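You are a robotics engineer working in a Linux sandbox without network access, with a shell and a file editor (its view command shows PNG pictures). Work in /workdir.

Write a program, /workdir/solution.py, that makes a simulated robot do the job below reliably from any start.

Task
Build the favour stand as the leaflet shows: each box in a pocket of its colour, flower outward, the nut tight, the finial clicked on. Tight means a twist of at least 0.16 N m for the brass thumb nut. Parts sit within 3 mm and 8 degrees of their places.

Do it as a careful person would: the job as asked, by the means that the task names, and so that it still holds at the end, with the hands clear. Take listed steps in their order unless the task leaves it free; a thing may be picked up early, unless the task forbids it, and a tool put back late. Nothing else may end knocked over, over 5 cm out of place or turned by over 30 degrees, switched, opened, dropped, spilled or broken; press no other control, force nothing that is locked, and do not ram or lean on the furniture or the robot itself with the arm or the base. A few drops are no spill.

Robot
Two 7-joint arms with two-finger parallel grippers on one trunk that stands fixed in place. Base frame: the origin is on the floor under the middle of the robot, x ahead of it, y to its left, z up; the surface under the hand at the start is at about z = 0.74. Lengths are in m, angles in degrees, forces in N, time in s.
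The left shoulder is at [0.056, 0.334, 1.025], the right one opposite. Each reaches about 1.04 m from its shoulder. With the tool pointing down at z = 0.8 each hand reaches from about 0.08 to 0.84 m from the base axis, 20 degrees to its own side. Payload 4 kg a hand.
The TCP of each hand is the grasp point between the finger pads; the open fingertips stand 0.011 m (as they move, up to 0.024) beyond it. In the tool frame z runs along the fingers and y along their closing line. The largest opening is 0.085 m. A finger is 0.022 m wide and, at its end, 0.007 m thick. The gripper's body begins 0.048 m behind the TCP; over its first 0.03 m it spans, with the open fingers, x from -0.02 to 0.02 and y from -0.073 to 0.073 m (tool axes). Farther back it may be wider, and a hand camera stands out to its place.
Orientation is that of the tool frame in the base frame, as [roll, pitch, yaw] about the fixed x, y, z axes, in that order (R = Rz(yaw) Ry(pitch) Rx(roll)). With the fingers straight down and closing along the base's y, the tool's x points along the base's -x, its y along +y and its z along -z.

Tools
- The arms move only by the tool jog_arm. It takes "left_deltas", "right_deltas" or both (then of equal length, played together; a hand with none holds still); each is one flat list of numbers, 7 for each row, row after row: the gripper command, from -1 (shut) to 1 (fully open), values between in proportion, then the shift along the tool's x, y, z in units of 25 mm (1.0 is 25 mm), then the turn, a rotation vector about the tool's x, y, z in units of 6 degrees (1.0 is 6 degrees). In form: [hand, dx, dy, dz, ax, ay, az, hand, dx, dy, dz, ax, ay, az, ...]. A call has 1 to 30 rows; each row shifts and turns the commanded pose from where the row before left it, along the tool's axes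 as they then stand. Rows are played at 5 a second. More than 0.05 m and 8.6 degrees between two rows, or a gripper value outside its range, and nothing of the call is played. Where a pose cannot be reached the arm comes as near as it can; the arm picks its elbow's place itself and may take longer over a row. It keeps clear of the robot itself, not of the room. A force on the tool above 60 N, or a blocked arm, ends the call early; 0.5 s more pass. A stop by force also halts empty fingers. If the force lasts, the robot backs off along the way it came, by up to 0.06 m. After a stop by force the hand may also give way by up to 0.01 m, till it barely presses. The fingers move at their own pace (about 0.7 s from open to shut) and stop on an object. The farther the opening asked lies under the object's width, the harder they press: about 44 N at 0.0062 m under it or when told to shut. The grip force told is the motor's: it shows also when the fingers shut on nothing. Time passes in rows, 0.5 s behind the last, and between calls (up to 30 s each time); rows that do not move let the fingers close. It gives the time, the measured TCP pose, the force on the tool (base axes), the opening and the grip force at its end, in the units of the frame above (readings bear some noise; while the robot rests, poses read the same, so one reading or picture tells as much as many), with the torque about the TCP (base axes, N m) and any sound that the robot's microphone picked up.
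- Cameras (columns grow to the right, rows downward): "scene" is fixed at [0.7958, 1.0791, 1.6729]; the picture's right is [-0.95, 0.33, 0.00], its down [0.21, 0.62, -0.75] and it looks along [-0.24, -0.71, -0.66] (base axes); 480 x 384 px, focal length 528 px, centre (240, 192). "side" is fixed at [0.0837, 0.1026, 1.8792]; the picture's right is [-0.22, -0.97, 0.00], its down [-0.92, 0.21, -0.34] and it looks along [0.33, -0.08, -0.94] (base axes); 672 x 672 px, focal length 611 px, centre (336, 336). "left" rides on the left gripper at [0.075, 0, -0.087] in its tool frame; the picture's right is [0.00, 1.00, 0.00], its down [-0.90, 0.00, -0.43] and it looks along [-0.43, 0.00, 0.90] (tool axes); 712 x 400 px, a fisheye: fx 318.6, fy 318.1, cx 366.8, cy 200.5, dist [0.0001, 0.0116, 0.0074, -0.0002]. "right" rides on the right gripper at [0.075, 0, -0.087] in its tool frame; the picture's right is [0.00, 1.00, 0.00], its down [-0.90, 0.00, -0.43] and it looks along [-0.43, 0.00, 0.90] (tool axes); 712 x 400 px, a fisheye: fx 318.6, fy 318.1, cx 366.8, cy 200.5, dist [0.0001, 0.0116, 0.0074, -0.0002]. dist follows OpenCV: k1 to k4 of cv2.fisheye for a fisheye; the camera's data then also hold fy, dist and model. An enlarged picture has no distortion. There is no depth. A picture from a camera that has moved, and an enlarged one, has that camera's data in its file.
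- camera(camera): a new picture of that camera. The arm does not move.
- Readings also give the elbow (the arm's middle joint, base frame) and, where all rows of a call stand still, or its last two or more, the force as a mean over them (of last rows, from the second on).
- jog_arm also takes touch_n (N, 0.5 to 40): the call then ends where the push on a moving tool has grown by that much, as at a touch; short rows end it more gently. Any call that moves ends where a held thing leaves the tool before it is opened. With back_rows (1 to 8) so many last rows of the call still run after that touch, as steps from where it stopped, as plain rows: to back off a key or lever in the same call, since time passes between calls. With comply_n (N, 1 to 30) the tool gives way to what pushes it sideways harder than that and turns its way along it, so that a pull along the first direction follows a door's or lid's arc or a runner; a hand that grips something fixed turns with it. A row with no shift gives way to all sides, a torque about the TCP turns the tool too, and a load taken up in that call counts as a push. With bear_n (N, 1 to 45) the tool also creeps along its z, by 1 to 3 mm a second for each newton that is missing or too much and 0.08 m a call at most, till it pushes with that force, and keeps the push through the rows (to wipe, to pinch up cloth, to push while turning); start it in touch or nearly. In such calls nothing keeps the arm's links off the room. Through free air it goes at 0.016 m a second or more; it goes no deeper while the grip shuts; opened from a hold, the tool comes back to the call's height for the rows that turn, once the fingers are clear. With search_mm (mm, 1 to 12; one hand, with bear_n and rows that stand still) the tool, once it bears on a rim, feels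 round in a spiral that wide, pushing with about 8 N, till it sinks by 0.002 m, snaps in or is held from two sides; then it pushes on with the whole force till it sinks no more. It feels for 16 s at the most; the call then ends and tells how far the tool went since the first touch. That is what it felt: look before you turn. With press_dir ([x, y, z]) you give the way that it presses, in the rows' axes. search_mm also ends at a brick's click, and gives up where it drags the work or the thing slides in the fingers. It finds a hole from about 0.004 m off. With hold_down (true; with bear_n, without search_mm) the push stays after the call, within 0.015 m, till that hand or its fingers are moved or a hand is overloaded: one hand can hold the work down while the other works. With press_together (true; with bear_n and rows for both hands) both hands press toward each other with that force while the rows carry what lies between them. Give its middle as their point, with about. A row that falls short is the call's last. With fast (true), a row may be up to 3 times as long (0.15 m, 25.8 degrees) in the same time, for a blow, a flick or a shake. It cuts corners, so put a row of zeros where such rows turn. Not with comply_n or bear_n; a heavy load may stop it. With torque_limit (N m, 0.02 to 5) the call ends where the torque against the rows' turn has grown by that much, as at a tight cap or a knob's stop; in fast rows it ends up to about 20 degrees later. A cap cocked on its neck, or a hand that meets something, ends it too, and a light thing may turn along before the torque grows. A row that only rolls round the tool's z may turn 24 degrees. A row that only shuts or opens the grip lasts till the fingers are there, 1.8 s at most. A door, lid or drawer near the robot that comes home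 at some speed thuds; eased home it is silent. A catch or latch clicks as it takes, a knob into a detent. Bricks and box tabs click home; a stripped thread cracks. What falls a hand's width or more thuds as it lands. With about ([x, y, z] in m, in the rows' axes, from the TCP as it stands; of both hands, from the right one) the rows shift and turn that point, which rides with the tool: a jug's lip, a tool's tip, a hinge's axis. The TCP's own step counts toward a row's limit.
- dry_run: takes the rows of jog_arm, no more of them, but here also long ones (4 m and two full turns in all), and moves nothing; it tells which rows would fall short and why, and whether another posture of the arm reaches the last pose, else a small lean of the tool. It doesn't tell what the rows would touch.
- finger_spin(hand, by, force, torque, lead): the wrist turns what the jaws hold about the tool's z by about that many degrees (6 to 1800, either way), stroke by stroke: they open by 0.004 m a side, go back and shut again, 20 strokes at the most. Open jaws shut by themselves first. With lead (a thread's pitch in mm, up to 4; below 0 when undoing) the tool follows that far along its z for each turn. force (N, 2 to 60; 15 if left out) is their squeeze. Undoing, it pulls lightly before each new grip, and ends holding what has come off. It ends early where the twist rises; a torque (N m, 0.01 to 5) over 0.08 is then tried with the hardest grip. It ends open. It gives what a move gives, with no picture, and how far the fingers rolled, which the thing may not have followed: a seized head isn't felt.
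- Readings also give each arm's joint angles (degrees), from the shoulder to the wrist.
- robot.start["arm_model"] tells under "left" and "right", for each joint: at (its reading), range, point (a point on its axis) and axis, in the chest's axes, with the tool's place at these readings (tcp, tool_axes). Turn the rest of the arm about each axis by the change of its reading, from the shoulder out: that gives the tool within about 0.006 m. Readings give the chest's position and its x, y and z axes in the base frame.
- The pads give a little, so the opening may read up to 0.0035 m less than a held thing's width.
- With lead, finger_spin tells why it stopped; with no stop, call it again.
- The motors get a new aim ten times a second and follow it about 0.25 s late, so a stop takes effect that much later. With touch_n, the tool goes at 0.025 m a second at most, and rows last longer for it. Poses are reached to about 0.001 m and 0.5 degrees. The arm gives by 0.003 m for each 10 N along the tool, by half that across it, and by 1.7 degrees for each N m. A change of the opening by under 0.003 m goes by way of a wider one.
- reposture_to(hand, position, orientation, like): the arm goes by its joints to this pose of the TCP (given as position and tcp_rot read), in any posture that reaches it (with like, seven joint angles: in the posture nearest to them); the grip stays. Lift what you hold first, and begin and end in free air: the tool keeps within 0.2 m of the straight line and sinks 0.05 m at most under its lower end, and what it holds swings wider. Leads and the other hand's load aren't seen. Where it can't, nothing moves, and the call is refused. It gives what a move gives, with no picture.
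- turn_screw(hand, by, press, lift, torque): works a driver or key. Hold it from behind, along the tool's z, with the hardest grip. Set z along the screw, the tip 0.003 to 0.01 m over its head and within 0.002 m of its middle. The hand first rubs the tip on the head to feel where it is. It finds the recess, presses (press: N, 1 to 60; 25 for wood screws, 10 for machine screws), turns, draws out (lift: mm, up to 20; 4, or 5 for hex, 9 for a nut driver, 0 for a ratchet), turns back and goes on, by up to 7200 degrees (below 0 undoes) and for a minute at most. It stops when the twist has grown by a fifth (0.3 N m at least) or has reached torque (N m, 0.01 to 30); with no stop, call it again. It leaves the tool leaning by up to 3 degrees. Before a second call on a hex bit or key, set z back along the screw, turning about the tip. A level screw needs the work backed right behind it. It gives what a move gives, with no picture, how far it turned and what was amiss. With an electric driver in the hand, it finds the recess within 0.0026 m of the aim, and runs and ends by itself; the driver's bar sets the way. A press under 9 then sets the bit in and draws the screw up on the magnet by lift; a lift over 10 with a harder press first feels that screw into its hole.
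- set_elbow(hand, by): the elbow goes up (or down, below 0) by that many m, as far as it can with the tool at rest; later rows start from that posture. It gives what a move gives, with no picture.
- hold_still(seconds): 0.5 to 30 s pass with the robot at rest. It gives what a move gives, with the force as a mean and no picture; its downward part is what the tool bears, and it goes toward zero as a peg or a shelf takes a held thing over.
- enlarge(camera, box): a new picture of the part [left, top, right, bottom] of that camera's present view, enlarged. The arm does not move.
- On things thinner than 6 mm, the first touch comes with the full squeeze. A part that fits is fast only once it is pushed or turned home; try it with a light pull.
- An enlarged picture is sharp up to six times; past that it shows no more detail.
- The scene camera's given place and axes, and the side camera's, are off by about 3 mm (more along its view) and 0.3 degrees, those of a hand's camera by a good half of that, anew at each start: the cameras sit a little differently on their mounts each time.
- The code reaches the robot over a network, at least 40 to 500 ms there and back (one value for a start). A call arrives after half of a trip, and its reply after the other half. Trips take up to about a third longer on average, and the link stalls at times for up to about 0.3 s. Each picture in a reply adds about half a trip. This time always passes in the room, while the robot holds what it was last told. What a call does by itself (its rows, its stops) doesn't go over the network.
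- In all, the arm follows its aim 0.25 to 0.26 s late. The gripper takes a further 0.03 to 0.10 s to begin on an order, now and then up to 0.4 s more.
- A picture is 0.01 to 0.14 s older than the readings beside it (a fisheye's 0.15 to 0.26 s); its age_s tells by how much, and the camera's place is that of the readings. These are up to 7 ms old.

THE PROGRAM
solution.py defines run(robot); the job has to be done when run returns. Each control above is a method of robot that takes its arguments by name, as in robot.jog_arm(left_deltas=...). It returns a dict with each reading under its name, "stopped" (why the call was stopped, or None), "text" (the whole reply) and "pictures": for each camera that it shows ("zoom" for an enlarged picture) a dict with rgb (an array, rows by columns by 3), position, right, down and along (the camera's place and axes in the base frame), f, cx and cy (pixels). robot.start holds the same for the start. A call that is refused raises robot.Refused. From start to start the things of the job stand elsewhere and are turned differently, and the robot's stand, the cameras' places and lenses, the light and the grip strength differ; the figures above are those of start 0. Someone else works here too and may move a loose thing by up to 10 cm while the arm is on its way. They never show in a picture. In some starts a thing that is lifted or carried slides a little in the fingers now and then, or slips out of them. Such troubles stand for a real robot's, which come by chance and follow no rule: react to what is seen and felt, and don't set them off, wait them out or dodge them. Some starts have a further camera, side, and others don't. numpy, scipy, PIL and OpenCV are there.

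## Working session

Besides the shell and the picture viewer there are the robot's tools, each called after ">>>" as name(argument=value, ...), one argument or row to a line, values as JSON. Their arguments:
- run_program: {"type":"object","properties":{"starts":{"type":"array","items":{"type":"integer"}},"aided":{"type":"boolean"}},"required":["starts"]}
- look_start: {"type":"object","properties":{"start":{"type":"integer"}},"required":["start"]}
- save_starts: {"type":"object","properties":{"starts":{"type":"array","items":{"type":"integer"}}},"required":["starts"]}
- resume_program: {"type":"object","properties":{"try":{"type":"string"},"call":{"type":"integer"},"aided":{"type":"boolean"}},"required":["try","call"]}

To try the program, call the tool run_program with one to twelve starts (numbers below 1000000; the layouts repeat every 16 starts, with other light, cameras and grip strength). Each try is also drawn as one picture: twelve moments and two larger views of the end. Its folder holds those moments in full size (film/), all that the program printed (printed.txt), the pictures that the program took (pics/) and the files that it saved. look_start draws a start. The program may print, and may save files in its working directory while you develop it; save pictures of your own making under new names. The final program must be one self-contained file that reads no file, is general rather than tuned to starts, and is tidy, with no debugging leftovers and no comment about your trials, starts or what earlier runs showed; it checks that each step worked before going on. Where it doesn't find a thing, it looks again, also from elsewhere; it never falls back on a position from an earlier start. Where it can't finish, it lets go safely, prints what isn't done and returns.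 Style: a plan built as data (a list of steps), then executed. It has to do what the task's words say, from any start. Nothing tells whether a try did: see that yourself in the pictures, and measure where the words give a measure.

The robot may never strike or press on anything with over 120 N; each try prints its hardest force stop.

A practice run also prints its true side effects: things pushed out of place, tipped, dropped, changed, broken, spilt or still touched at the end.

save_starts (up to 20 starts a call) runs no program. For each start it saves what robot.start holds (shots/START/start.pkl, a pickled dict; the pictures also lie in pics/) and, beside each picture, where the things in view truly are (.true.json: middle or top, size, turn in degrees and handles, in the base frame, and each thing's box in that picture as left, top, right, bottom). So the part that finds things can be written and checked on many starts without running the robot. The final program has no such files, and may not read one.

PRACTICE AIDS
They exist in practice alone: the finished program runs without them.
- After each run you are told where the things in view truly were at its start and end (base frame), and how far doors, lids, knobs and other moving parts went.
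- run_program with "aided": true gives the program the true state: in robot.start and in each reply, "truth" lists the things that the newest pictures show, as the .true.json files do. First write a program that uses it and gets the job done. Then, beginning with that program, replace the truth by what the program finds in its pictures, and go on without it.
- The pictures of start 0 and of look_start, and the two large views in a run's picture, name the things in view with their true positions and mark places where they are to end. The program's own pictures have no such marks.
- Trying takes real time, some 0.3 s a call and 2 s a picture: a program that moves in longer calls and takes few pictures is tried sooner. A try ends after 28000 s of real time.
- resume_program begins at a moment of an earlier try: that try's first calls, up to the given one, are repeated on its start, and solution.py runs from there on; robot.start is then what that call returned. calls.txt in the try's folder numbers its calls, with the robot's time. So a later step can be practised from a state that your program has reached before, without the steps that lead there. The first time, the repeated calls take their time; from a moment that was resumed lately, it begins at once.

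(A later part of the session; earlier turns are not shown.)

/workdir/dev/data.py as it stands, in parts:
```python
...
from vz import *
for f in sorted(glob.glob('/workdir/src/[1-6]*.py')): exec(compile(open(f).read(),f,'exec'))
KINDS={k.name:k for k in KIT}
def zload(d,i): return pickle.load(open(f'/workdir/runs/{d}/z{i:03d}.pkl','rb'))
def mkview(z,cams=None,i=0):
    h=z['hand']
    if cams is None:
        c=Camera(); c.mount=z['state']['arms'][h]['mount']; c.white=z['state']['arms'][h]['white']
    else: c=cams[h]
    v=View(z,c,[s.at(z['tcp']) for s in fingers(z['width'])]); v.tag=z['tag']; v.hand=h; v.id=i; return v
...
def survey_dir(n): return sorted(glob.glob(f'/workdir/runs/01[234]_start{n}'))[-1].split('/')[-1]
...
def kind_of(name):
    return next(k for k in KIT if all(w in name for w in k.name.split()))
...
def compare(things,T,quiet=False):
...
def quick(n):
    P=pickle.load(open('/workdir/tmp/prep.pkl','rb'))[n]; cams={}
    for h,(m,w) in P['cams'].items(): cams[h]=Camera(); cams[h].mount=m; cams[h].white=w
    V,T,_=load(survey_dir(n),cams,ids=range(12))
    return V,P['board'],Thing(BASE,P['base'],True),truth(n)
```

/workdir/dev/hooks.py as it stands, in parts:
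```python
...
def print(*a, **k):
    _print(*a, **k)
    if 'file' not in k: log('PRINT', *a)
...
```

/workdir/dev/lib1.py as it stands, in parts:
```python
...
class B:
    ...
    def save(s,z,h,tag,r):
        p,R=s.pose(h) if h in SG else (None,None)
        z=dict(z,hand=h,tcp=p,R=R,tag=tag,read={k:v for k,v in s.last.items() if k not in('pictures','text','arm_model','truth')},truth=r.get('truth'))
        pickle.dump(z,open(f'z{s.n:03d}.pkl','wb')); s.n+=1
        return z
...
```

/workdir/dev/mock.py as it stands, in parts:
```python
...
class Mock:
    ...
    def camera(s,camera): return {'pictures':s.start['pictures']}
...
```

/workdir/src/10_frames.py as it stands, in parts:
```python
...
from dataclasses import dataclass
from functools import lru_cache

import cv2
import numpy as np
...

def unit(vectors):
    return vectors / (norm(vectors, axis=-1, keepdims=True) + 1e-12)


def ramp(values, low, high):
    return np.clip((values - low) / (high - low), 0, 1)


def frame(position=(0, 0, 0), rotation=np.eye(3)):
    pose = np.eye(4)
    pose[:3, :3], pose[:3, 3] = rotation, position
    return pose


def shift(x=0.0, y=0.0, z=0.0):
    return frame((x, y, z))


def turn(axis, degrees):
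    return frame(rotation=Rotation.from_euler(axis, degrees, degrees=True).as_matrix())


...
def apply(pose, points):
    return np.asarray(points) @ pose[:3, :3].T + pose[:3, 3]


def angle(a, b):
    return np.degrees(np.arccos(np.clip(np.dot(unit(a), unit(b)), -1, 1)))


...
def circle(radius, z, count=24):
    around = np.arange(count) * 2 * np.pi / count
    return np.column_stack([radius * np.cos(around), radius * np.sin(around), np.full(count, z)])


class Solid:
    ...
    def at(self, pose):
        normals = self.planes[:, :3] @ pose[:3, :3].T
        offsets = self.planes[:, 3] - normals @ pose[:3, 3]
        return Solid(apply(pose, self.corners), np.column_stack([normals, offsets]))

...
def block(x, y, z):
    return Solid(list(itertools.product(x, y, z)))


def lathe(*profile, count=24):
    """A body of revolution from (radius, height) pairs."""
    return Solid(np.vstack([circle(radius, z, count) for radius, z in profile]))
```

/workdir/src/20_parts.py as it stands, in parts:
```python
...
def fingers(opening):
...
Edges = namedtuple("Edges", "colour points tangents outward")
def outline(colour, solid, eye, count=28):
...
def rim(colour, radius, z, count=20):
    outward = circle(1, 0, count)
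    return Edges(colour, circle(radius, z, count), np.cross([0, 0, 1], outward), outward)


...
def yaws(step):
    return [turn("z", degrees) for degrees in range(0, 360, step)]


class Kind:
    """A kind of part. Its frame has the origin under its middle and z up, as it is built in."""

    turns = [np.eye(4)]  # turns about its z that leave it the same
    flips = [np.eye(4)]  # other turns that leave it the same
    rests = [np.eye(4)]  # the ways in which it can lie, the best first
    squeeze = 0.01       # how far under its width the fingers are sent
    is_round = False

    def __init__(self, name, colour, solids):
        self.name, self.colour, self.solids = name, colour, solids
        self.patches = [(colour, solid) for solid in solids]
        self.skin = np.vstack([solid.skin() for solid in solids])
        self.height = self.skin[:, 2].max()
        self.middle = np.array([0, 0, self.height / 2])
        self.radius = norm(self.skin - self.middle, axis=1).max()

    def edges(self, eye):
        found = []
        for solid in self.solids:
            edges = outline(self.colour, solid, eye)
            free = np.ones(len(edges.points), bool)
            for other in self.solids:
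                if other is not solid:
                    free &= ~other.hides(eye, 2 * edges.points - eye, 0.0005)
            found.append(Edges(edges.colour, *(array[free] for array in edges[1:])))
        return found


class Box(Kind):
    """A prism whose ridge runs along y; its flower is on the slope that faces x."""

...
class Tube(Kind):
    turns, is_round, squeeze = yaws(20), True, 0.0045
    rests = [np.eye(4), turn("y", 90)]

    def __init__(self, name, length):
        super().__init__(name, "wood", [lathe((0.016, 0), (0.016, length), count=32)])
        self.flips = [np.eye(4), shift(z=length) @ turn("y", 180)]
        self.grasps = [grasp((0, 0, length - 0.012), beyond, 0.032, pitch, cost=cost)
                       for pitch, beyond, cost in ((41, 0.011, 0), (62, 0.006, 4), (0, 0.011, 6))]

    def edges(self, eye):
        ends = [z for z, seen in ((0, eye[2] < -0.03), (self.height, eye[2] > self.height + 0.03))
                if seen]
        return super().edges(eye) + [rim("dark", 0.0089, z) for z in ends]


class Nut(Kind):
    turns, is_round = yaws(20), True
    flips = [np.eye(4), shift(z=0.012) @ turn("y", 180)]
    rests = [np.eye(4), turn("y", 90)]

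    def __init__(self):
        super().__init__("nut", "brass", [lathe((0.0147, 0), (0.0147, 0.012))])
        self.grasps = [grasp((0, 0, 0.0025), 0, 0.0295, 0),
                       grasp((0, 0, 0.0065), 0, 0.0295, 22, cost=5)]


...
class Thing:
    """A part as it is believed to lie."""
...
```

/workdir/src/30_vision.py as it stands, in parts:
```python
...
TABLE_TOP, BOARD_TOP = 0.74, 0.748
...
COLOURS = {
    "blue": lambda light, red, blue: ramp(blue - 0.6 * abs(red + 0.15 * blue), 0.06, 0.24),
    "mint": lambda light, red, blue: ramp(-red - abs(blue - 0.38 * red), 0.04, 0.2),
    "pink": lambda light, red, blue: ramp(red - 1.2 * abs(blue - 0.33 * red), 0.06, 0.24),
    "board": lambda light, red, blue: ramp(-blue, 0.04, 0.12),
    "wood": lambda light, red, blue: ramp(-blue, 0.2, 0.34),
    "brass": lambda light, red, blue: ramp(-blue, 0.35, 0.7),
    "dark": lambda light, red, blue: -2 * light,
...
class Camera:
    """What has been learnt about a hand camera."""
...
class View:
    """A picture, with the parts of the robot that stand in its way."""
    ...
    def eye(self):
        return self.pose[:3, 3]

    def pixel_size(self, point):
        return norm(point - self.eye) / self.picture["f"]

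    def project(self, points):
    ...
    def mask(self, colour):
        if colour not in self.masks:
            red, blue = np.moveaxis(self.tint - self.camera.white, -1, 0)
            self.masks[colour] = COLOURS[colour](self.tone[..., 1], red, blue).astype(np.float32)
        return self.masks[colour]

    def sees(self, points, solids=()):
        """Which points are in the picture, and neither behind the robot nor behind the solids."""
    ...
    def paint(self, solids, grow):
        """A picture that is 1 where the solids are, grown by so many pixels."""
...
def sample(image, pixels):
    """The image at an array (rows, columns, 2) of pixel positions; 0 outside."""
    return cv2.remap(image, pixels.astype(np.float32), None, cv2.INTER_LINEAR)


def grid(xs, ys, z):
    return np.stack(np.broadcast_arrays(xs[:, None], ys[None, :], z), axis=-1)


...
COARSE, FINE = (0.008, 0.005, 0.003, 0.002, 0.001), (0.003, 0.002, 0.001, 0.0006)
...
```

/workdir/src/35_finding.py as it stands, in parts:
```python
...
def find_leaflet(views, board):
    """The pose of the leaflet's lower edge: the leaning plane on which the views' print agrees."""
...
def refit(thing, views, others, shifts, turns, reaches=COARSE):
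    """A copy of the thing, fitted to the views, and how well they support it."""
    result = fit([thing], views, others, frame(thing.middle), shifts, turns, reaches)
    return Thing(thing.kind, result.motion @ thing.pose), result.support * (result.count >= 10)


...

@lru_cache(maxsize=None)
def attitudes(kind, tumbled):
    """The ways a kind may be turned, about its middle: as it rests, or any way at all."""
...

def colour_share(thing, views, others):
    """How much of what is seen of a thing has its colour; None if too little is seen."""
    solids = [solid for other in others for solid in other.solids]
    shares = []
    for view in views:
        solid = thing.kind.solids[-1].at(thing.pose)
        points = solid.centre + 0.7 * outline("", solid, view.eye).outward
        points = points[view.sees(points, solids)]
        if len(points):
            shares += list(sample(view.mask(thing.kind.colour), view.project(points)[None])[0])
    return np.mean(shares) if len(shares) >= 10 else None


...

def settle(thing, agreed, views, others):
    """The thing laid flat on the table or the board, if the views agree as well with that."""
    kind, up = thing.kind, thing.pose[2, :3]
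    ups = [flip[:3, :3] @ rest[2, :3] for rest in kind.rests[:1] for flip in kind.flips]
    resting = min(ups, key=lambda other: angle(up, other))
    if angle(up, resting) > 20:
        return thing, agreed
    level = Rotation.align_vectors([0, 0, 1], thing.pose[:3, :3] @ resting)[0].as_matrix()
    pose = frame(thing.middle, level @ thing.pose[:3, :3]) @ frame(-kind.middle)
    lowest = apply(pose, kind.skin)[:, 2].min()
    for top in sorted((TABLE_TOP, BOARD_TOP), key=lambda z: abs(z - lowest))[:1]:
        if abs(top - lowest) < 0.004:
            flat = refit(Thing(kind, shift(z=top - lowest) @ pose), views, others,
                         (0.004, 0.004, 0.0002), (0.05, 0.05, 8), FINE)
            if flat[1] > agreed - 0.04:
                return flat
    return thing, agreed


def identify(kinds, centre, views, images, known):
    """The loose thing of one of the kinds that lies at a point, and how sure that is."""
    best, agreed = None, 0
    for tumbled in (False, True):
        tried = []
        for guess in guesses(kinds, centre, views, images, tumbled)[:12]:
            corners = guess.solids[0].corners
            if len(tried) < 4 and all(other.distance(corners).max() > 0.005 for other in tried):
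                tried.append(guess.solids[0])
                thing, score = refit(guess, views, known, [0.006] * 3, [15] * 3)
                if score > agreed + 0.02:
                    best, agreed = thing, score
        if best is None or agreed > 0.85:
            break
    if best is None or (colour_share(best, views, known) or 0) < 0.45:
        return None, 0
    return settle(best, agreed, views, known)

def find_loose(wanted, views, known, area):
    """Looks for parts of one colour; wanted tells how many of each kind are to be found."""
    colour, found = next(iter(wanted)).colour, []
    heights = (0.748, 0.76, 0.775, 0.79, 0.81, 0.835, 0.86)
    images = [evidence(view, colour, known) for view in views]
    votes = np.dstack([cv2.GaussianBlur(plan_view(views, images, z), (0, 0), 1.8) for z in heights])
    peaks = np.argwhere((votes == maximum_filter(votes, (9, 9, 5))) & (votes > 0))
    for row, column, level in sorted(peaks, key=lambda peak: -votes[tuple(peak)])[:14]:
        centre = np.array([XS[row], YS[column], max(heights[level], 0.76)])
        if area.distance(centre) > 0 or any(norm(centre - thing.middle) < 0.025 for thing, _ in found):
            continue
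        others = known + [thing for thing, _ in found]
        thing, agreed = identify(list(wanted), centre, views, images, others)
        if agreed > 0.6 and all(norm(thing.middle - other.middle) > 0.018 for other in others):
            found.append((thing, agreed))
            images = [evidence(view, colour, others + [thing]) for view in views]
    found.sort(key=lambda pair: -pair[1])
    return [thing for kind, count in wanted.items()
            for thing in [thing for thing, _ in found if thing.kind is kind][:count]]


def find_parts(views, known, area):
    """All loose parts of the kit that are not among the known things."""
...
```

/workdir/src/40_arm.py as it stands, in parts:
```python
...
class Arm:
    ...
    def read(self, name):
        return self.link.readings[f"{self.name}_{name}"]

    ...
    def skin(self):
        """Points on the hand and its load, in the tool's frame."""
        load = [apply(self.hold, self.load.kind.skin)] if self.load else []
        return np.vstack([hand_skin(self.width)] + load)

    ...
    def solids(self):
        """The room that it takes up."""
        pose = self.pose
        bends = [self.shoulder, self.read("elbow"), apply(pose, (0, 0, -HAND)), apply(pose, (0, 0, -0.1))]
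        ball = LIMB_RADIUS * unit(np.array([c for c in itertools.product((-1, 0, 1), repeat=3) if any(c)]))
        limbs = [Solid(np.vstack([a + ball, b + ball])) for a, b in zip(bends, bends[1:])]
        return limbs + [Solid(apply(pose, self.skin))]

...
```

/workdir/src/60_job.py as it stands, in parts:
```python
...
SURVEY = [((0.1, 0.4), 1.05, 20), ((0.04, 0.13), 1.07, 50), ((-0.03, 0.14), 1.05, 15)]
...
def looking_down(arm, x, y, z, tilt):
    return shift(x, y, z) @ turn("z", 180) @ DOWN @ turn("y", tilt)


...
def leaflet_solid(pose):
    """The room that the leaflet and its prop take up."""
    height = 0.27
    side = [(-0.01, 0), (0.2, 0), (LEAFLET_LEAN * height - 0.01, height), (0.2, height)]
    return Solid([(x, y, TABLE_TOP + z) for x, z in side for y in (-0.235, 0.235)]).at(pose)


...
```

View /workdir/tmp/m.png

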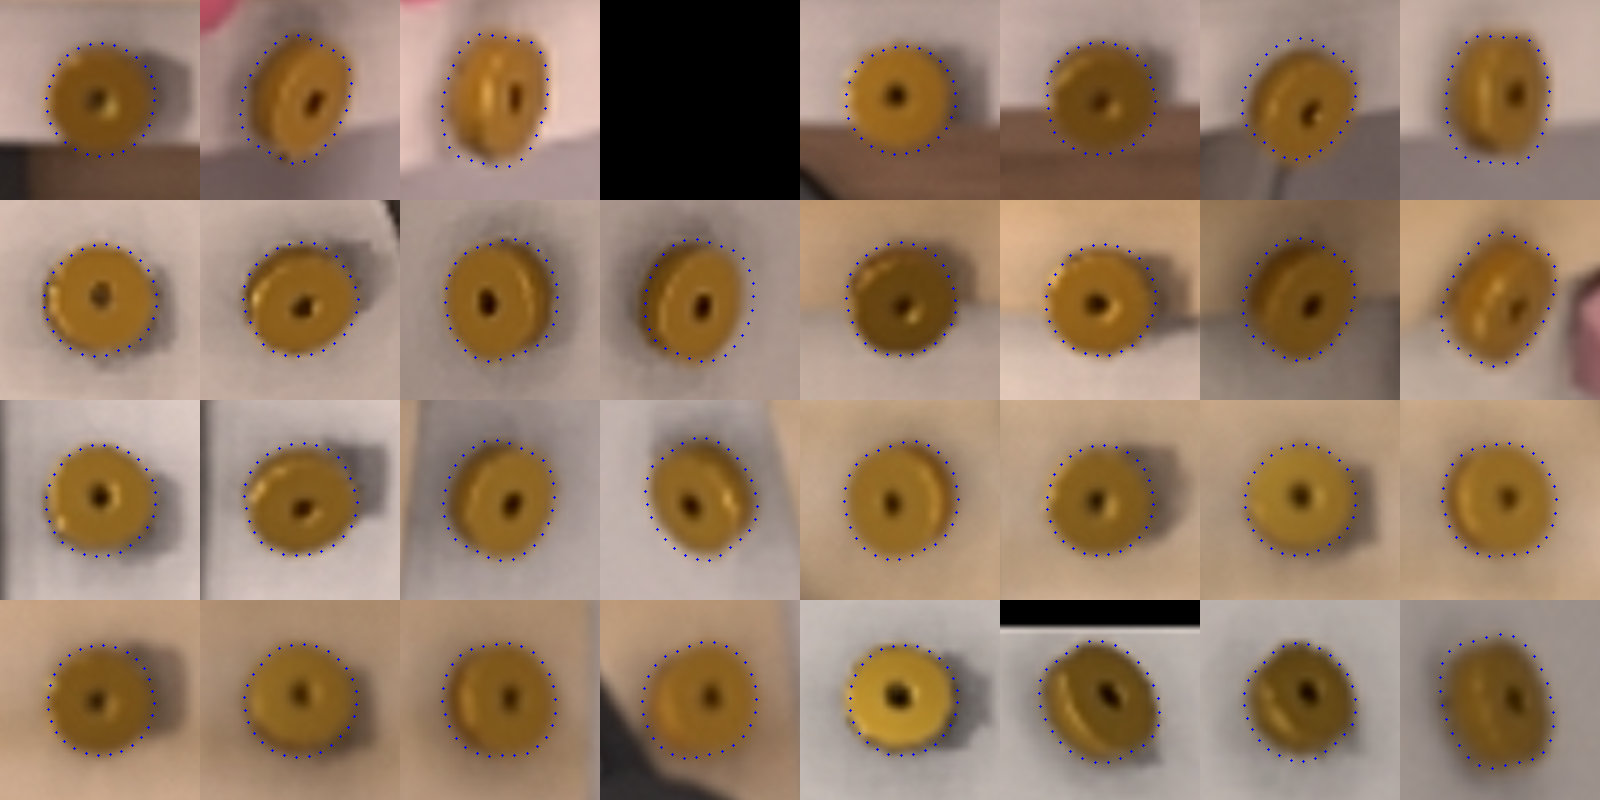

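```bash
cd /workdir; python - <<'E'
import re
def sub(f,a,b):
    s=open(f).read(); assert a in s,(f,a); open(f,'w').write(s.replace(a,b,1))
sub('src/30_vision.py','ramp(-blue, 0.2, 0.34)','ramp(-blue, 0.18, 0.29)')
sub('src/30_vision.py','ramp(-blue, 0.35, 0.7)','ramp(-blue, 0.35, 0.8)')
sub('src/20_parts.py','''    is_round = False

''','''    is_round = False
    bore = 0.0           # the radius of a hole along its z

''')
sub('src/20_parts.py','''            found.append(Edges(edges.colour, *(array[free] for array in edges[1:])))
        return found
''','''            found.append(Edges(edges.colour, *(array[free] for array in edges[1:])))
        for z, facing in ((0, -unit(eye)[2]), (self.height, unit(eye - 2 * self.middle)[2])):
            if self.bore and facing > 0.25:
                found.append(rim("dark", self.bore, z))
        return found
''')
sub('src/20_parts.py','''
    def edges(self, eye):
        ends = [z for z, seen in ((0, eye[2] < -0.03), (self.height, eye[2] > self.height + 0.03))
                if seen]
        return super().edges(eye) + [rim("dark", 0.0089, z) for z in ends]
''','')
sub('src/20_parts.py','turns, is_round, squeeze = yaws(20), True, 0.0045','turns, is_round, bore, squeeze = yaws(20), True, 0.0089, 0.0045')
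sub('src/20_parts.py','''    turns, is_round = yaws(20), True
    flips = [np.eye(4), shift(z=0.012)''','''    turns, is_round, bore = yaws(20), True, 0.003
    flips = [np.eye(4), shift(z=0.012)''')
sub('src/20_parts.py','[lathe((0.0147, 0), (0.0147, 0.012))])','''[lathe((0.0135, 0), (0.0147, 0.0015), (0.0147, 0.0105),
                                                (0.0135, 0.012))])''')
s=open('src/35_finding.py').read()
a=s.index('@lru_cache(maxsize=None)\ndef attitudes'); b=s.index('def colour_share')
s=s[:a]+'''def leans(kind, tumbled):
    """The ways a kind may lean: as it rests, or any way at all."""
    sides = yaws(360 if kind.is_round else 45)
    anyhow = [turn("y", lean) @ side for lean in (30, 60, 90, 120, 150) for side in sides]
    return anyhow if tumbled else kind.rests


def guesses(kinds, centre, views, images, tumbled):
    """For each kind and lean, the pose near a point whose silhouettes cover the most of the colour."""
    span = np.arange(-0.016, 0.017, 0.002)
    places = centre + np.array(list(itertools.product(span, span, 1.5 * span)))
    windows = []
    for view, image in zip(views, images):
        middle, pixel = view.project(centre), view.pixel_size(centre)
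        half = int(0.08 / pixel)
        window = sample(image, middle + np.indices((2 * half + 1,) * 2).T - half)
        if window[half - 10:half + 11, half - 10:half + 11, 1].mean() > 0.4:
            windows.append((pixel, view, window[..., 0].copy(), view.project(places) - middle + half))
    windows = sorted(windows, key=lambda entry: entry[0])[:6]

    def best_cover(kind, attitude):
        cover, attitude = np.zeros(len(places), np.float32), attitude @ frame(-kind.middle)
        for pixel, view, window, spots in windows:
            reach = int(1.3 * kind.radius / pixel) + 1
            shape = np.zeros((2 * reach + 1,) * 2, np.float32)
            for solid in kind.solids:
                corners = view.project(np.vstack([centre, centre + apply(attitude, solid.corners)]))
                corners = np.round((corners[1:] - corners[0] + reach) * 16).astype(np.int32)
                cv2.fillConvexPoly(shape, cv2.convexHull(corners), 1.0, shift=4)
            response = cv2.matchTemplate(window, shape, cv2.TM_CCORR)
            cover += sample(response, spots[None] - reach)[0] * pixel
        return cover.max(), Thing(kind, frame(places[cover.argmax()]) @ attitude)

    scored = [max((best_cover(kind, yaw @ lean)
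                   for yaw in yaws(360 if kind.is_round and lean[2, 2] > 0.99 else 15)), key=first)
              for kind in kinds for lean in leans(kind, tumbled)]
    return [thing for cover, thing in sorted(scored, key=first, reverse=True) if cover > 0]


'''+s[b:]
a=s.index('def settle'); b=s.index('def find_loose')
s=s[:a]+'''def settle(thing, agreed, views, others):
    """The thing laid flat on the table or the board, if the views agree as well with that."""
    kind, up = thing.kind, thing.pose[2, :3]
    ups = [(flip @ yaw)[:3, :3] @ rest[2, :3]
           for rest, flip, yaw in itertools.product(kind.rests[:2], kind.flips, kind.turns)]
    resting = min(ups, key=lambda other: angle(up, other))
    level = Rotation.align_vectors([0, 0, 1], thing.pose[:3, :3] @ resting)[0].as_matrix()
    pose = frame(thing.middle, level @ thing.pose[:3, :3]) @ frame(-kind.middle)
    lowest = apply(pose, kind.skin)[:, 2].min()
    top = min((TABLE_TOP, BOARD_TOP), key=lambda z: abs(z - lowest))
    if angle(up, resting) < 20 and abs(top - lowest) < 0.005:
        flat = refit(Thing(kind, shift(z=top - lowest) @ pose), views, others,
                     (0.004, 0.004, 0.0002), (0.05, 0.05, 8), FINE)
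        if flat[1] > agreed - 0.04:
            return flat
    return thing, agreed


def identify(kinds, centre, views, images, known):
    """The loose thing of one of the kinds that lies at a point, and how sure that is."""
    best, agreed, merit = None, 0, 0
    for tumbled in (False, True):
        for guess in guesses(kinds, centre, views, images, tumbled)[:4]:
            thing, score = refit(guess, views, known, [0.006] * 3, [15] * 3)
            upright = abs(thing.pose[2, 2]) > 0.94
            if score + 0.04 * upright > merit:
                best, agreed, merit = thing, score, score + 0.04 * upright
        if best is None or agreed > 0.85:
            break
    if best is None or (colour_share(best, views, known) or 0) < 0.45:
        return None, 0
    return settle(best, agreed, views, known)


'''+s[b:]
open('src/35_finding.py','w').write(s)
sub('src/10_frames.py','from functools import lru_cache\n','from functools import lru_cache\nfrom operator import itemgetter\n')
sub('src/10_frames.py','def unit(vectors):','first = itemgetter(0)\n\n\ndef unit(vectors):')
E
grep -n "first\b" src/*.py | grep -v '"""' | head -30
cat > tmp/e1.py <<'E'
from data import *
for n in map(int,sys.argv[1:]):
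    V,board,base,T=quick(n); t0=time.time()
    area = block((-0.21, 0.5), (-0.69, 0.69), (0, 2)).at(frame(board))
    th=find_parts(V,[base],area); L=find_leaflet(V,board)
    sup=[refit(t,V,[o for o in th if o is not t],[1e-4]*3,[.1]*3,(0.001,))[1] for t in th]
    print(n,len(th),f'{time.time()-t0:.0f}s minsup {min(sup):.2f} {th[np.argmin(sup)].kind.name}','leaf',(L[:2,3]-board[:2]).round(3),round(np.degrees(np.arctan2(L[1,0],L[0,0]))),' ; '.join(compare([base]+th,T)),flush=True)
E
(dev/py tmp/e1.py 0 1 2 3 4 5 6 7 > tmp/a.txt 2>&1 &  dev/py tmp/e1.py 8 9 10 11 12 13 14 15 > tmp/b.txt 2>&1; wait); cat tmp/a.txt tmp/b.txt
```

```text
src/10_frames.py:34:first = itemgetter(0)
src/20_parts.py:62:    first, last = solid.corners[hull[side]], solid.corners[hull[side + 1]]
src/20_parts.py:63:    points = first + part * (last - first)
src/20_parts.py:64:    return Edges(colour, points, unit(last - first), points - solid.centre)
src/20_parts.py:95:    rests = [np.eye(4)]  # the ways in which it can lie, the best first
src/30_vision.py:244:                first = 6 + 6 * cameras.index(view.camera)
src/30_vision.py:246:                jacobian[:, first:first + 6] = -slopes(matches, view.pose)
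src/35_finding.py:132:                   for yaw in yaws(360 if kind.is_round and lean[2, 2] > 0.99 else 15)), key=first)
src/35_finding.py:134:    return [thing for cover, thing in sorted(scored, key=first, reverse=True) if cover > 0]
src/40_arm.py:11:    first = np.degrees(np.column_stack([np.arctan2(rotations[:, 1, 2], rotations[:, 0, 2]),
src/40_arm.py:14:    return first, first * [1, -1, 1] + [180, 0, 180]
src/40_arm.py:156:        for first in range(0, len(rows), 30):
src/40_arm.py:157:            deltas = [float(value) for row in rows[first:first + 30] for value in (command, *row)]
src/40_arm.py:212:        seen_at_first = apply(wide.pose @ inv(self.pose @ self.lens), centre)
src/40_arm.py:213:        half = min(radius / wide.pixel_size(seen_at_first), wide.size[1] / 2 - 1)
src/40_arm.py:214:        middle = wide.project(seen_at_first).clip(half, wide.size - half)
src/60_job.py:3:# Where the parts of a kind go: their poses on the parent part; how far above them they first meet
src/60_job.py:187:        first = self.board is None
src/60_job.py:188:        views = self.first_look() if first else []
src/60_job.py:192:            if first:
src/60_job.py:199:            first = False
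src/60_job.py:331:        if direct:  # the hardest seat first, while there is still a choice of parts
0 17 20s minsup 0.81 mint box leaf [ 0.304 -0.088] 8 nut [ 0.5477 -0.4297  0.7542] t0 ; finial [ 0.4625 -0.5249  0.7554] t0
1 17 20s minsup 0.88 mint box leaf [ 0.296 -0.04 ] -6 nut [ 0.516  -0.4774  0.7543] t0 ; finial [ 0.238  -0.3004  0.7633] t0
2 16 21s minsup 0.85 mint box leaf [0.296 0.104] 16 MISS mint box [0.321 0.385 0.771] ; mint box[0.335 0.479] e[-2.9  3.9  1.4] dyaw179 tilt6/0 ; nut [ 0.2562 -0.3287  0.7494] t16 ; finial [ 0.2994 -0.2576  0.7635] t0
3 17 19s minsup 0.89 mint box leaf [ 0.344 -0.044] 0 nut [ 0.4103 -0.2433  0.7544] t0 ; finial [ 0.3059 -0.0845  0.7555] t0
4 17 15s minsup 0.89 mint box leaf [0.324 0.128] -2 nut [ 0.505  -0.44    0.7543] t0 ; finial [ 0.6115 -0.0608  0.7552] t0
5 17 22s minsup 0.75 mint box leaf [0.308 0.088] -6 nut [ 0.4677 -0.4947  0.7461] t0 ; finial [ 0.3855 -0.0643  0.7633] t0
6 17 14s minsup 0.85 mint box leaf [0.328 0.028] 12 blue box[0.446 0.502] e[-1.8 -2.   4. ] dyaw1 tilt0/10 ; nut [ 0.494  -0.4303  0.7495] t14 ; finial [ 0.5523 -0.396   0.7635] t0
7 17 19s minsup 0.82 mint box leaf [ 0.328 -0.064] -4 nut [ 0.5069 -0.4625  0.7541] t0 ; finial [ 0.3258 -0.3992  0.7633] t0
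8 17 15s minsup 0.83 nut leaf [ 0.336 -0.096] 6 nut [ 0.348  -0.29    0.7462] t0 ; finial [ 0.3884 -0.1378  0.7633] t0
9 17 20s minsup 0.87 short collar leaf [0.344 0.008] -2 nut [ 0.3819 -0.2831  0.7544] t0 ; finial [0.2237 0.0625 0.7553] t0
10 16 18s minsup 0.90 short collar leaf [ 0.328 -0.012] -14 mint box[0.588 0.313] e[1.5 2.3 0.4] dyaw-2 tilt0/0 ; MISS mint box [0.262 0.159 0.767] ; nut [ 0.2916 -0.3043  0.7541] t0 ; finial [0.4845 0.0532 0.7638] t0
11 17 19s minsup 0.89 mint box leaf [ 0.308 -0.1  ] -4 mint box[0.339 0.191] e[-2.6 -0.1  0.1] dyaw-0 tilt0/0 ; nut [ 0.391  -0.2644  0.7545] t0 ; finial [ 0.3459 -0.2042  0.7634] t0
12 17 16s minsup 0.86 mint box leaf [0.312 0.096] 6 short collar[ 0.402 -0.598] e[-0.2 -1.1 -2. ] dyaw0 tilt5/0 ; pink box[0.217 0.244] e[-2.   0.2 -1.3] dyaw-0 tilt17/11 ; nut [ 0.4685 -0.4492  0.7541] t0 ; finial [ 0.2792 -0.3062  0.7633] t0
13 17 15s minsup 0.80 nut leaf [ 0.328 -0.124] -10 nut [ 0.7238 -0.3369  0.746 ] t0 ; finial [ 0.4205 -0.2653  0.7632] t0
14 17 14s minsup 0.74 nut leaf [ 0.24  -0.112] 22 nut [ 0.2727 -0.55    0.7464] t146 ; finial [ 0.634  -0.1438  0.7559] t0
15 17 22s minsup 0.78 mint box leaf [0.312 0.084] -2 nut [ 0.5599 -0.4595  0.746 ] t0 ; finial [ 0.2441 -0.1475  0.7632] t0
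```

```bash
cd /workdir; cat > tmp/w5.py <<'E'
from data import *
pts={'blue':[], 'mint':[], 'pink':[],'bg':[]}
for n in range(16):
    V,board,base,T=quick(n)
    th=[Thing(kind_of(t['name']),frame(t['centre'])@turn('z',t['yaw']-90)@shift(z=-0.023)) for t in T if 'box' in t['name']]
    for v in V[2:11]:
        rel=np.dstack([v.tint-v.camera.white,v.tone[...,1]])
        g=grid(np.arange(-0.17,0.25,0.02)+board[0],np.arange(-0.55,0.55,0.02)+board[1],BOARD_TOP); p=v.project(g)
        ok=(sample((v.clear*(1-v.paint([s for t in th+[base] for s in t.solids],8))).astype(np.float32),p)>0.99); pts['bg'].append(sample(rel,p)[ok][::2])
        for t,tt in zip(th,[t for t in T if 'box' in t['name']]):
            if tt['tilt']: continue
            s=t.solids[0]; P=s.centre+0.6*outline('',s,v.eye,10).outward
            if v.sees(P,[q for o in th if o is not t for q in o.solids]+base.solids).all(): pts[t.kind.colour].append(sample(rel,v.project(P)[None])[0])
im=np.full((800,1600,3),255,np.uint8)
for k,col in (('bg',(160,160,160)),('mint',(0,160,0)),('pink',(255,0,0)),('blue',(0,0,255))):
    for r,b,l in np.vstack(pts[k]):
        cv2.circle(im,(int(400+r*700),int(500-b*700)),1,col,-1)
        if k in('mint','bg'): cv2.circle(im,(int(1400+r*1000),int((5.7-l)*400)),1,col,-1)
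for x in range(-5,8): cv2.line(im,(400+70*x,0),(400+70*x,800),(200,200,200) if x else (0,0,0)); cv2.line(im,(0,500-70*x),(900,500-70*x),(200,200,200) if x else (0,0,0))
for x in range(-4,2): cv2.line(im,(1400+100*x,0),(1400+100*x,800),(200,200,200) if x else (0,0,0))
from PIL import Image; Image.fromarray(im).save('tmp/m.png')
E
dev/py tmp/w5.py
```

```text
(no output)
```

View /workdir/tmp/m.png

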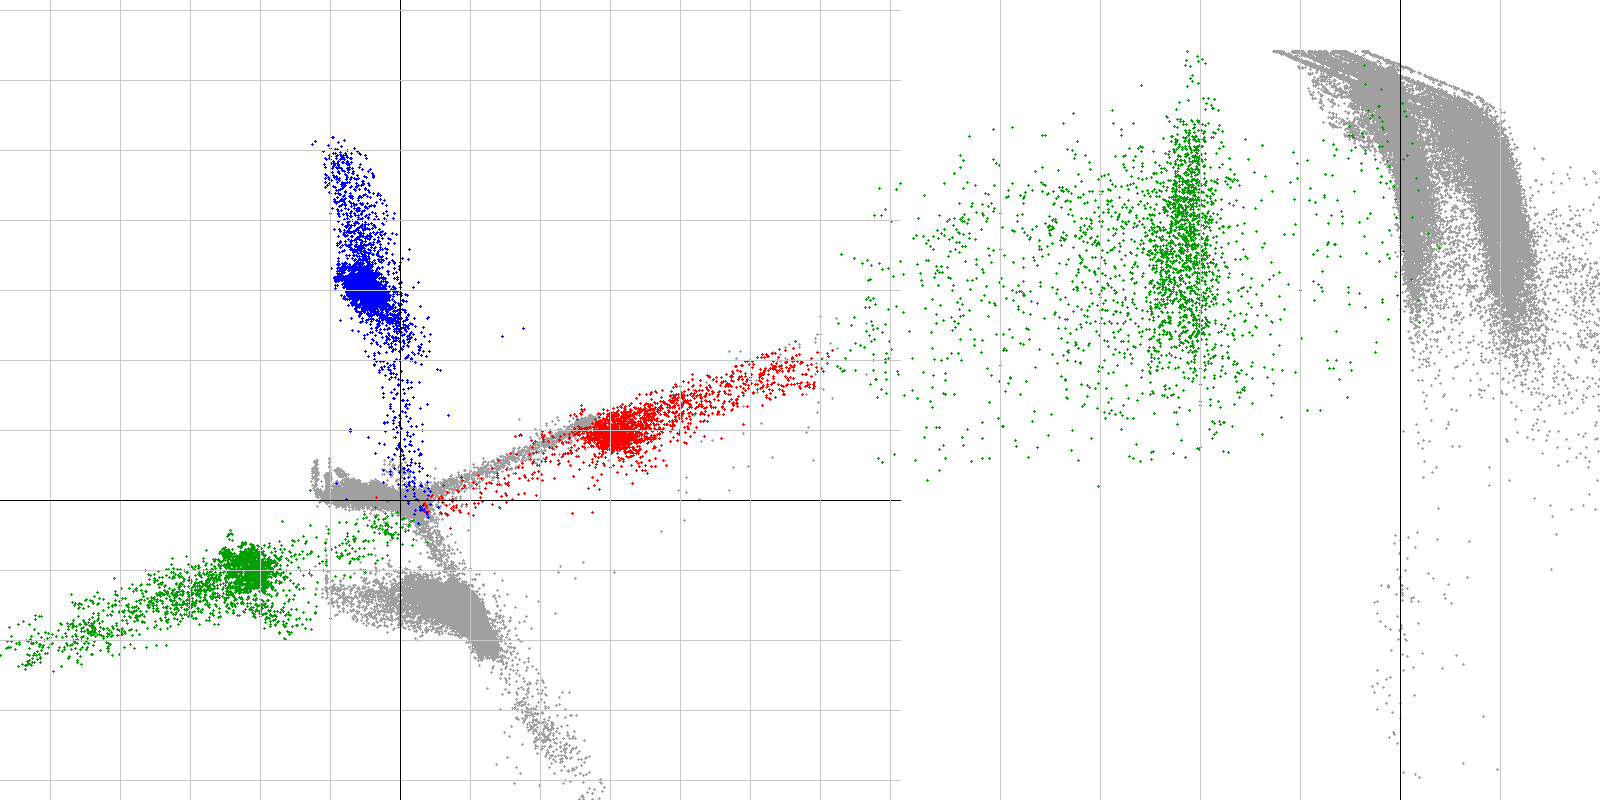

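```bash
cd /workdir; cat > dev/ed.py <<'E'
def sub(f,a,b):
    f='/workdir/src/'+{'1':'10_frames','2':'20_parts','3':'30_vision','f':'35_finding','4':'40_arm','5':'50_planning','6':'60_job'}.get(f,f)+'.py'
    s=open(f).read(); assert s.count(a)==1,(f,s.count(a),a); open(f,'w').write(s.replace(a,b,1))
def between(f,a,b,new):
    f='/workdir/src/'+{'1':'10_frames','2':'20_parts','3':'30_vision','f':'35_finding','4':'40_arm','5':'50_planning','6':'60_job'}.get(f,f)+'.py'
    s=open(f).read(); assert s.count(a)==1,(f,s.count(a),a); i=s.index(a); j=s.index(b,i+1) if b else len(s); open(f,'w').write(s[:i]+new+s[j:])
E
dev/py - <<'E'
from ed import *
between('3','    "blue": lambda','    "board"','''    "blue": lambda light, red, blue: ramp(blue - 0.5 * red.clip(min=0), 0.04, 0.21),
    "mint": lambda light, red, blue: ramp(-red - blue.clip(min=0), 0.02, 0.16),
    "pink": lambda light, red, blue: ramp(np.minimum(red + blue, 1.3 * red), 0.08, 0.3),
''')
sub('3','''            self.masks[colour] = COLOURS''','''            red = np.where(self.tone[..., 0] > 5.43, red.clip(min=0), red)  # where it is clipped
            self.masks[colour] = COLOURS''')
sub('1','from operator import itemgetter\n','from operator import itemgetter\n')
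sub('1','first = itemgetter(0)\n\n\n','')
sub('f',', key=first)',', key=itemgetter(0))')
sub('f','key=first, rev','key=itemgetter(0), rev')
E
(dev/py tmp/e1.py 0 1 2 3 4 5 6 7 > tmp/a.txt 2>&1 &  dev/py tmp/e1.py 8 9 10 11 12 13 14 15 > tmp/b.txt 2>&1; wait); cat tmp/a.txt tmp/b.txt | sed 's/; finial.*//'
cat > tmp/w6.py <<'E'
from data import *
from PIL import Image
ims=[]
for n in range(16):
    V,board,base,T=quick(n); L=find_leaflet(V,board); v=V[9]; im=v.picture['rgb'].copy()
    for p in v.project(leaflet_solid(L).skin(0.03)[:8]): cv2.circle(im,tuple(p.astype(int)),4,(0,0,255),-1)
    for p in v.project(apply(L,np.linspace([0,-0.21,0.745],[0,0.21,0.745],20))): cv2.circle(im,tuple(p.astype(int)),2,(255,0,0),-1)
    ims.append(cv2.resize(im[:220,100:640],None,fx=0.75,fy=0.75))
Image.fromarray(np.vstack([np.hstack(ims[i:i+4]) for i in range(0,16,4)])).save('tmp/m.png')
E
dev/py tmp/w6.py
```

```text
0 17 15s minsup 0.83 long pillar leaf [ 0.304 -0.088] 8 nut [ 0.5477 -0.4297  0.7542] t0 
1 17 23s minsup 0.88 finial leaf [ 0.296 -0.04 ] -6 nut [ 0.516  -0.4774  0.7543] t0 
2 17 15s minsup 0.90 nut leaf [0.296 0.104] 16 nut [ 0.2562 -0.3287  0.7494] t16 
3 17 19s minsup 0.92 short collar leaf [ 0.344 -0.044] 0 nut [ 0.4103 -0.2433  0.7544] t0 
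4 17 17s minsup 0.95 blue box leaf [0.324 0.128] -2 nut [ 0.505  -0.44    0.7543] t0 
5 17 18s minsup 0.85 long pillar leaf [0.308 0.088] -6 nut [ 0.4677 -0.4947  0.7461] t0 
6 17 16s minsup 0.90 pink box leaf [0.328 0.028] 12 nut [ 0.494  -0.4303  0.7495] t14 
7 17 17s minsup 0.94 blue box leaf [ 0.328 -0.064] -4 nut [ 0.5069 -0.4625  0.7541] t0 
8 17 15s minsup 0.83 nut leaf [ 0.336 -0.096] 6 nut [ 0.348  -0.29    0.7462] t0 
9 17 22s minsup 0.87 short collar leaf [0.344 0.008] -2 nut [ 0.3819 -0.2831  0.7544] t0 
10 17 20s minsup 0.90 short collar leaf [ 0.328 -0.012] -14 nut [ 0.2916 -0.3043  0.7541] t0 
11 17 21s minsup 0.96 long pillar leaf [ 0.308 -0.1  ] -4 nut [ 0.391  -0.2644  0.7545] t0 
12 17 19s minsup 0.88 pink box leaf [0.312 0.096] 6 short collar[ 0.402 -0.598] e[-0.2 -1.1 -2. ] dyaw0 tilt5/0 ; pink box[0.217 0.244] e[-2.1  0.2 -2.4] dyaw0 tilt16/11 ; nut [ 0.4685 -0.4492  0.7541] t0 
13 17 15s minsup 0.80 nut leaf [ 0.328 -0.124] -10 nut [ 0.7238 -0.3369  0.746 ] t0 
14 17 13s minsup 0.74 nut leaf [ 0.24  -0.112] 22 nut [ 0.2727 -0.55    0.7464] t146 
15 17 17s minsup 0.85 mint box leaf [0.312 0.084] -2 pink box[0.304 0.407] e[ 0.8  0.7 -3.3] dyaw0 tilt1/0 ; nut [ 0.5599 -0.4595  0.746 ] t0 
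```

View /workdir/tmp/m.png

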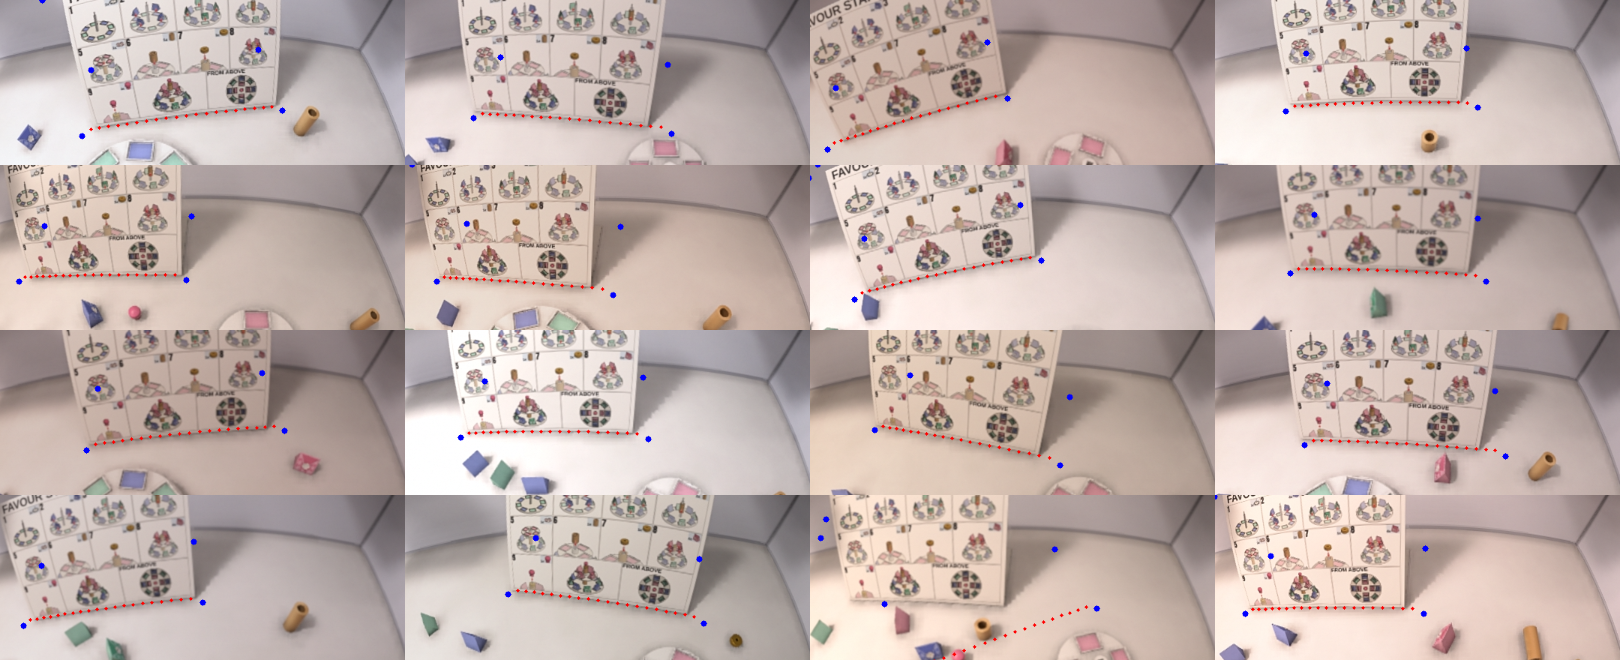

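```bash
cd /workdir; cat > tmp/w7.py <<'E'
from data import *
from PIL import Image
for n in (14,2,5,10):
    V,board,base,T=quick(n); L=find_leaflet(V[4:],board); print(n,(L[:2,3]-board[:2]).round(3),round(np.degrees(np.arctan2(L[1,0],L[0,0]))))
z=zload(survey_dir(0),4); v0=mkview(z,{'left':Camera()}); lens=inv(z['tcp'])@v0.given
def vw(pose):
    g=pose@lens; v=View(dict(z,rgb=z['rgb'],position=g[:3,3],right=g[:3,0],down=g[:3,1],along=g[:3,2]),Camera(),[s.at(pose) for s in fingers(0.085)]); return v
def cover(board,S):
    P=grid(np.arange(0.36,-0.21,-0.01)+board[0],np.arange(0.6,-0.6,-0.01)+board[1],0.77); tot=0
    for side in (1,-1):
        poses=[looking_down(None,board[0]+x,board[1]+y*side,zz,t) for (x,y),zz,t in S]+[looking_down(None,0.36,0.36*side,1.07,25)]
        for p in poses:
            v=vw(p); c=cv2.erode(v.clear,np.ones((21,21)),borderValue=0); tot=tot+(sample(c,v.project(P))>0.99)*(norm(P-v.eye,axis=2)<0.62)
    return tot
ims=[]
for S in (SURVEY,[((0.1, 0.4), 1.05, 20), ((0.04, 0.13), 1.07, 50), ((-0.03, 0.14), 1.05, 15),((-0.06,0.44),1.05,5)],[((0.11, 0.42), 1.05, 25),((0.1, 0.27), 1.07, 45), ((0.04, 0.08), 1.07, 50), ((-0.03, 0.16), 1.05, 10),((-0.05,0.44),1.05,5)]):
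    row=[]
    for b in ((0.39,-0.06),(0.49,-0.16),(0.59,0.04)):
        c=cover(b,S); im=cv2.applyColorMap(np.uint8(c.clip(0,7)*36),cv2.COLORMAP_JET)[...,::-1]; im=cv2.resize(im,None,fx=4,fy=4,interpolation=0)
        row.append(np.pad(im,((3,3),(3,3),(0,0))))
    ims.append(np.hstack(row))
Image.fromarray(np.vstack(ims)).save('tmp/m.png')
E
dev/py tmp/w7.py
```

```text
14 [0.332 0.072] -4
2 [0.304 0.076] 16
5 [0.308 0.088] -6
10 [ 0.328 -0.012] -14
```

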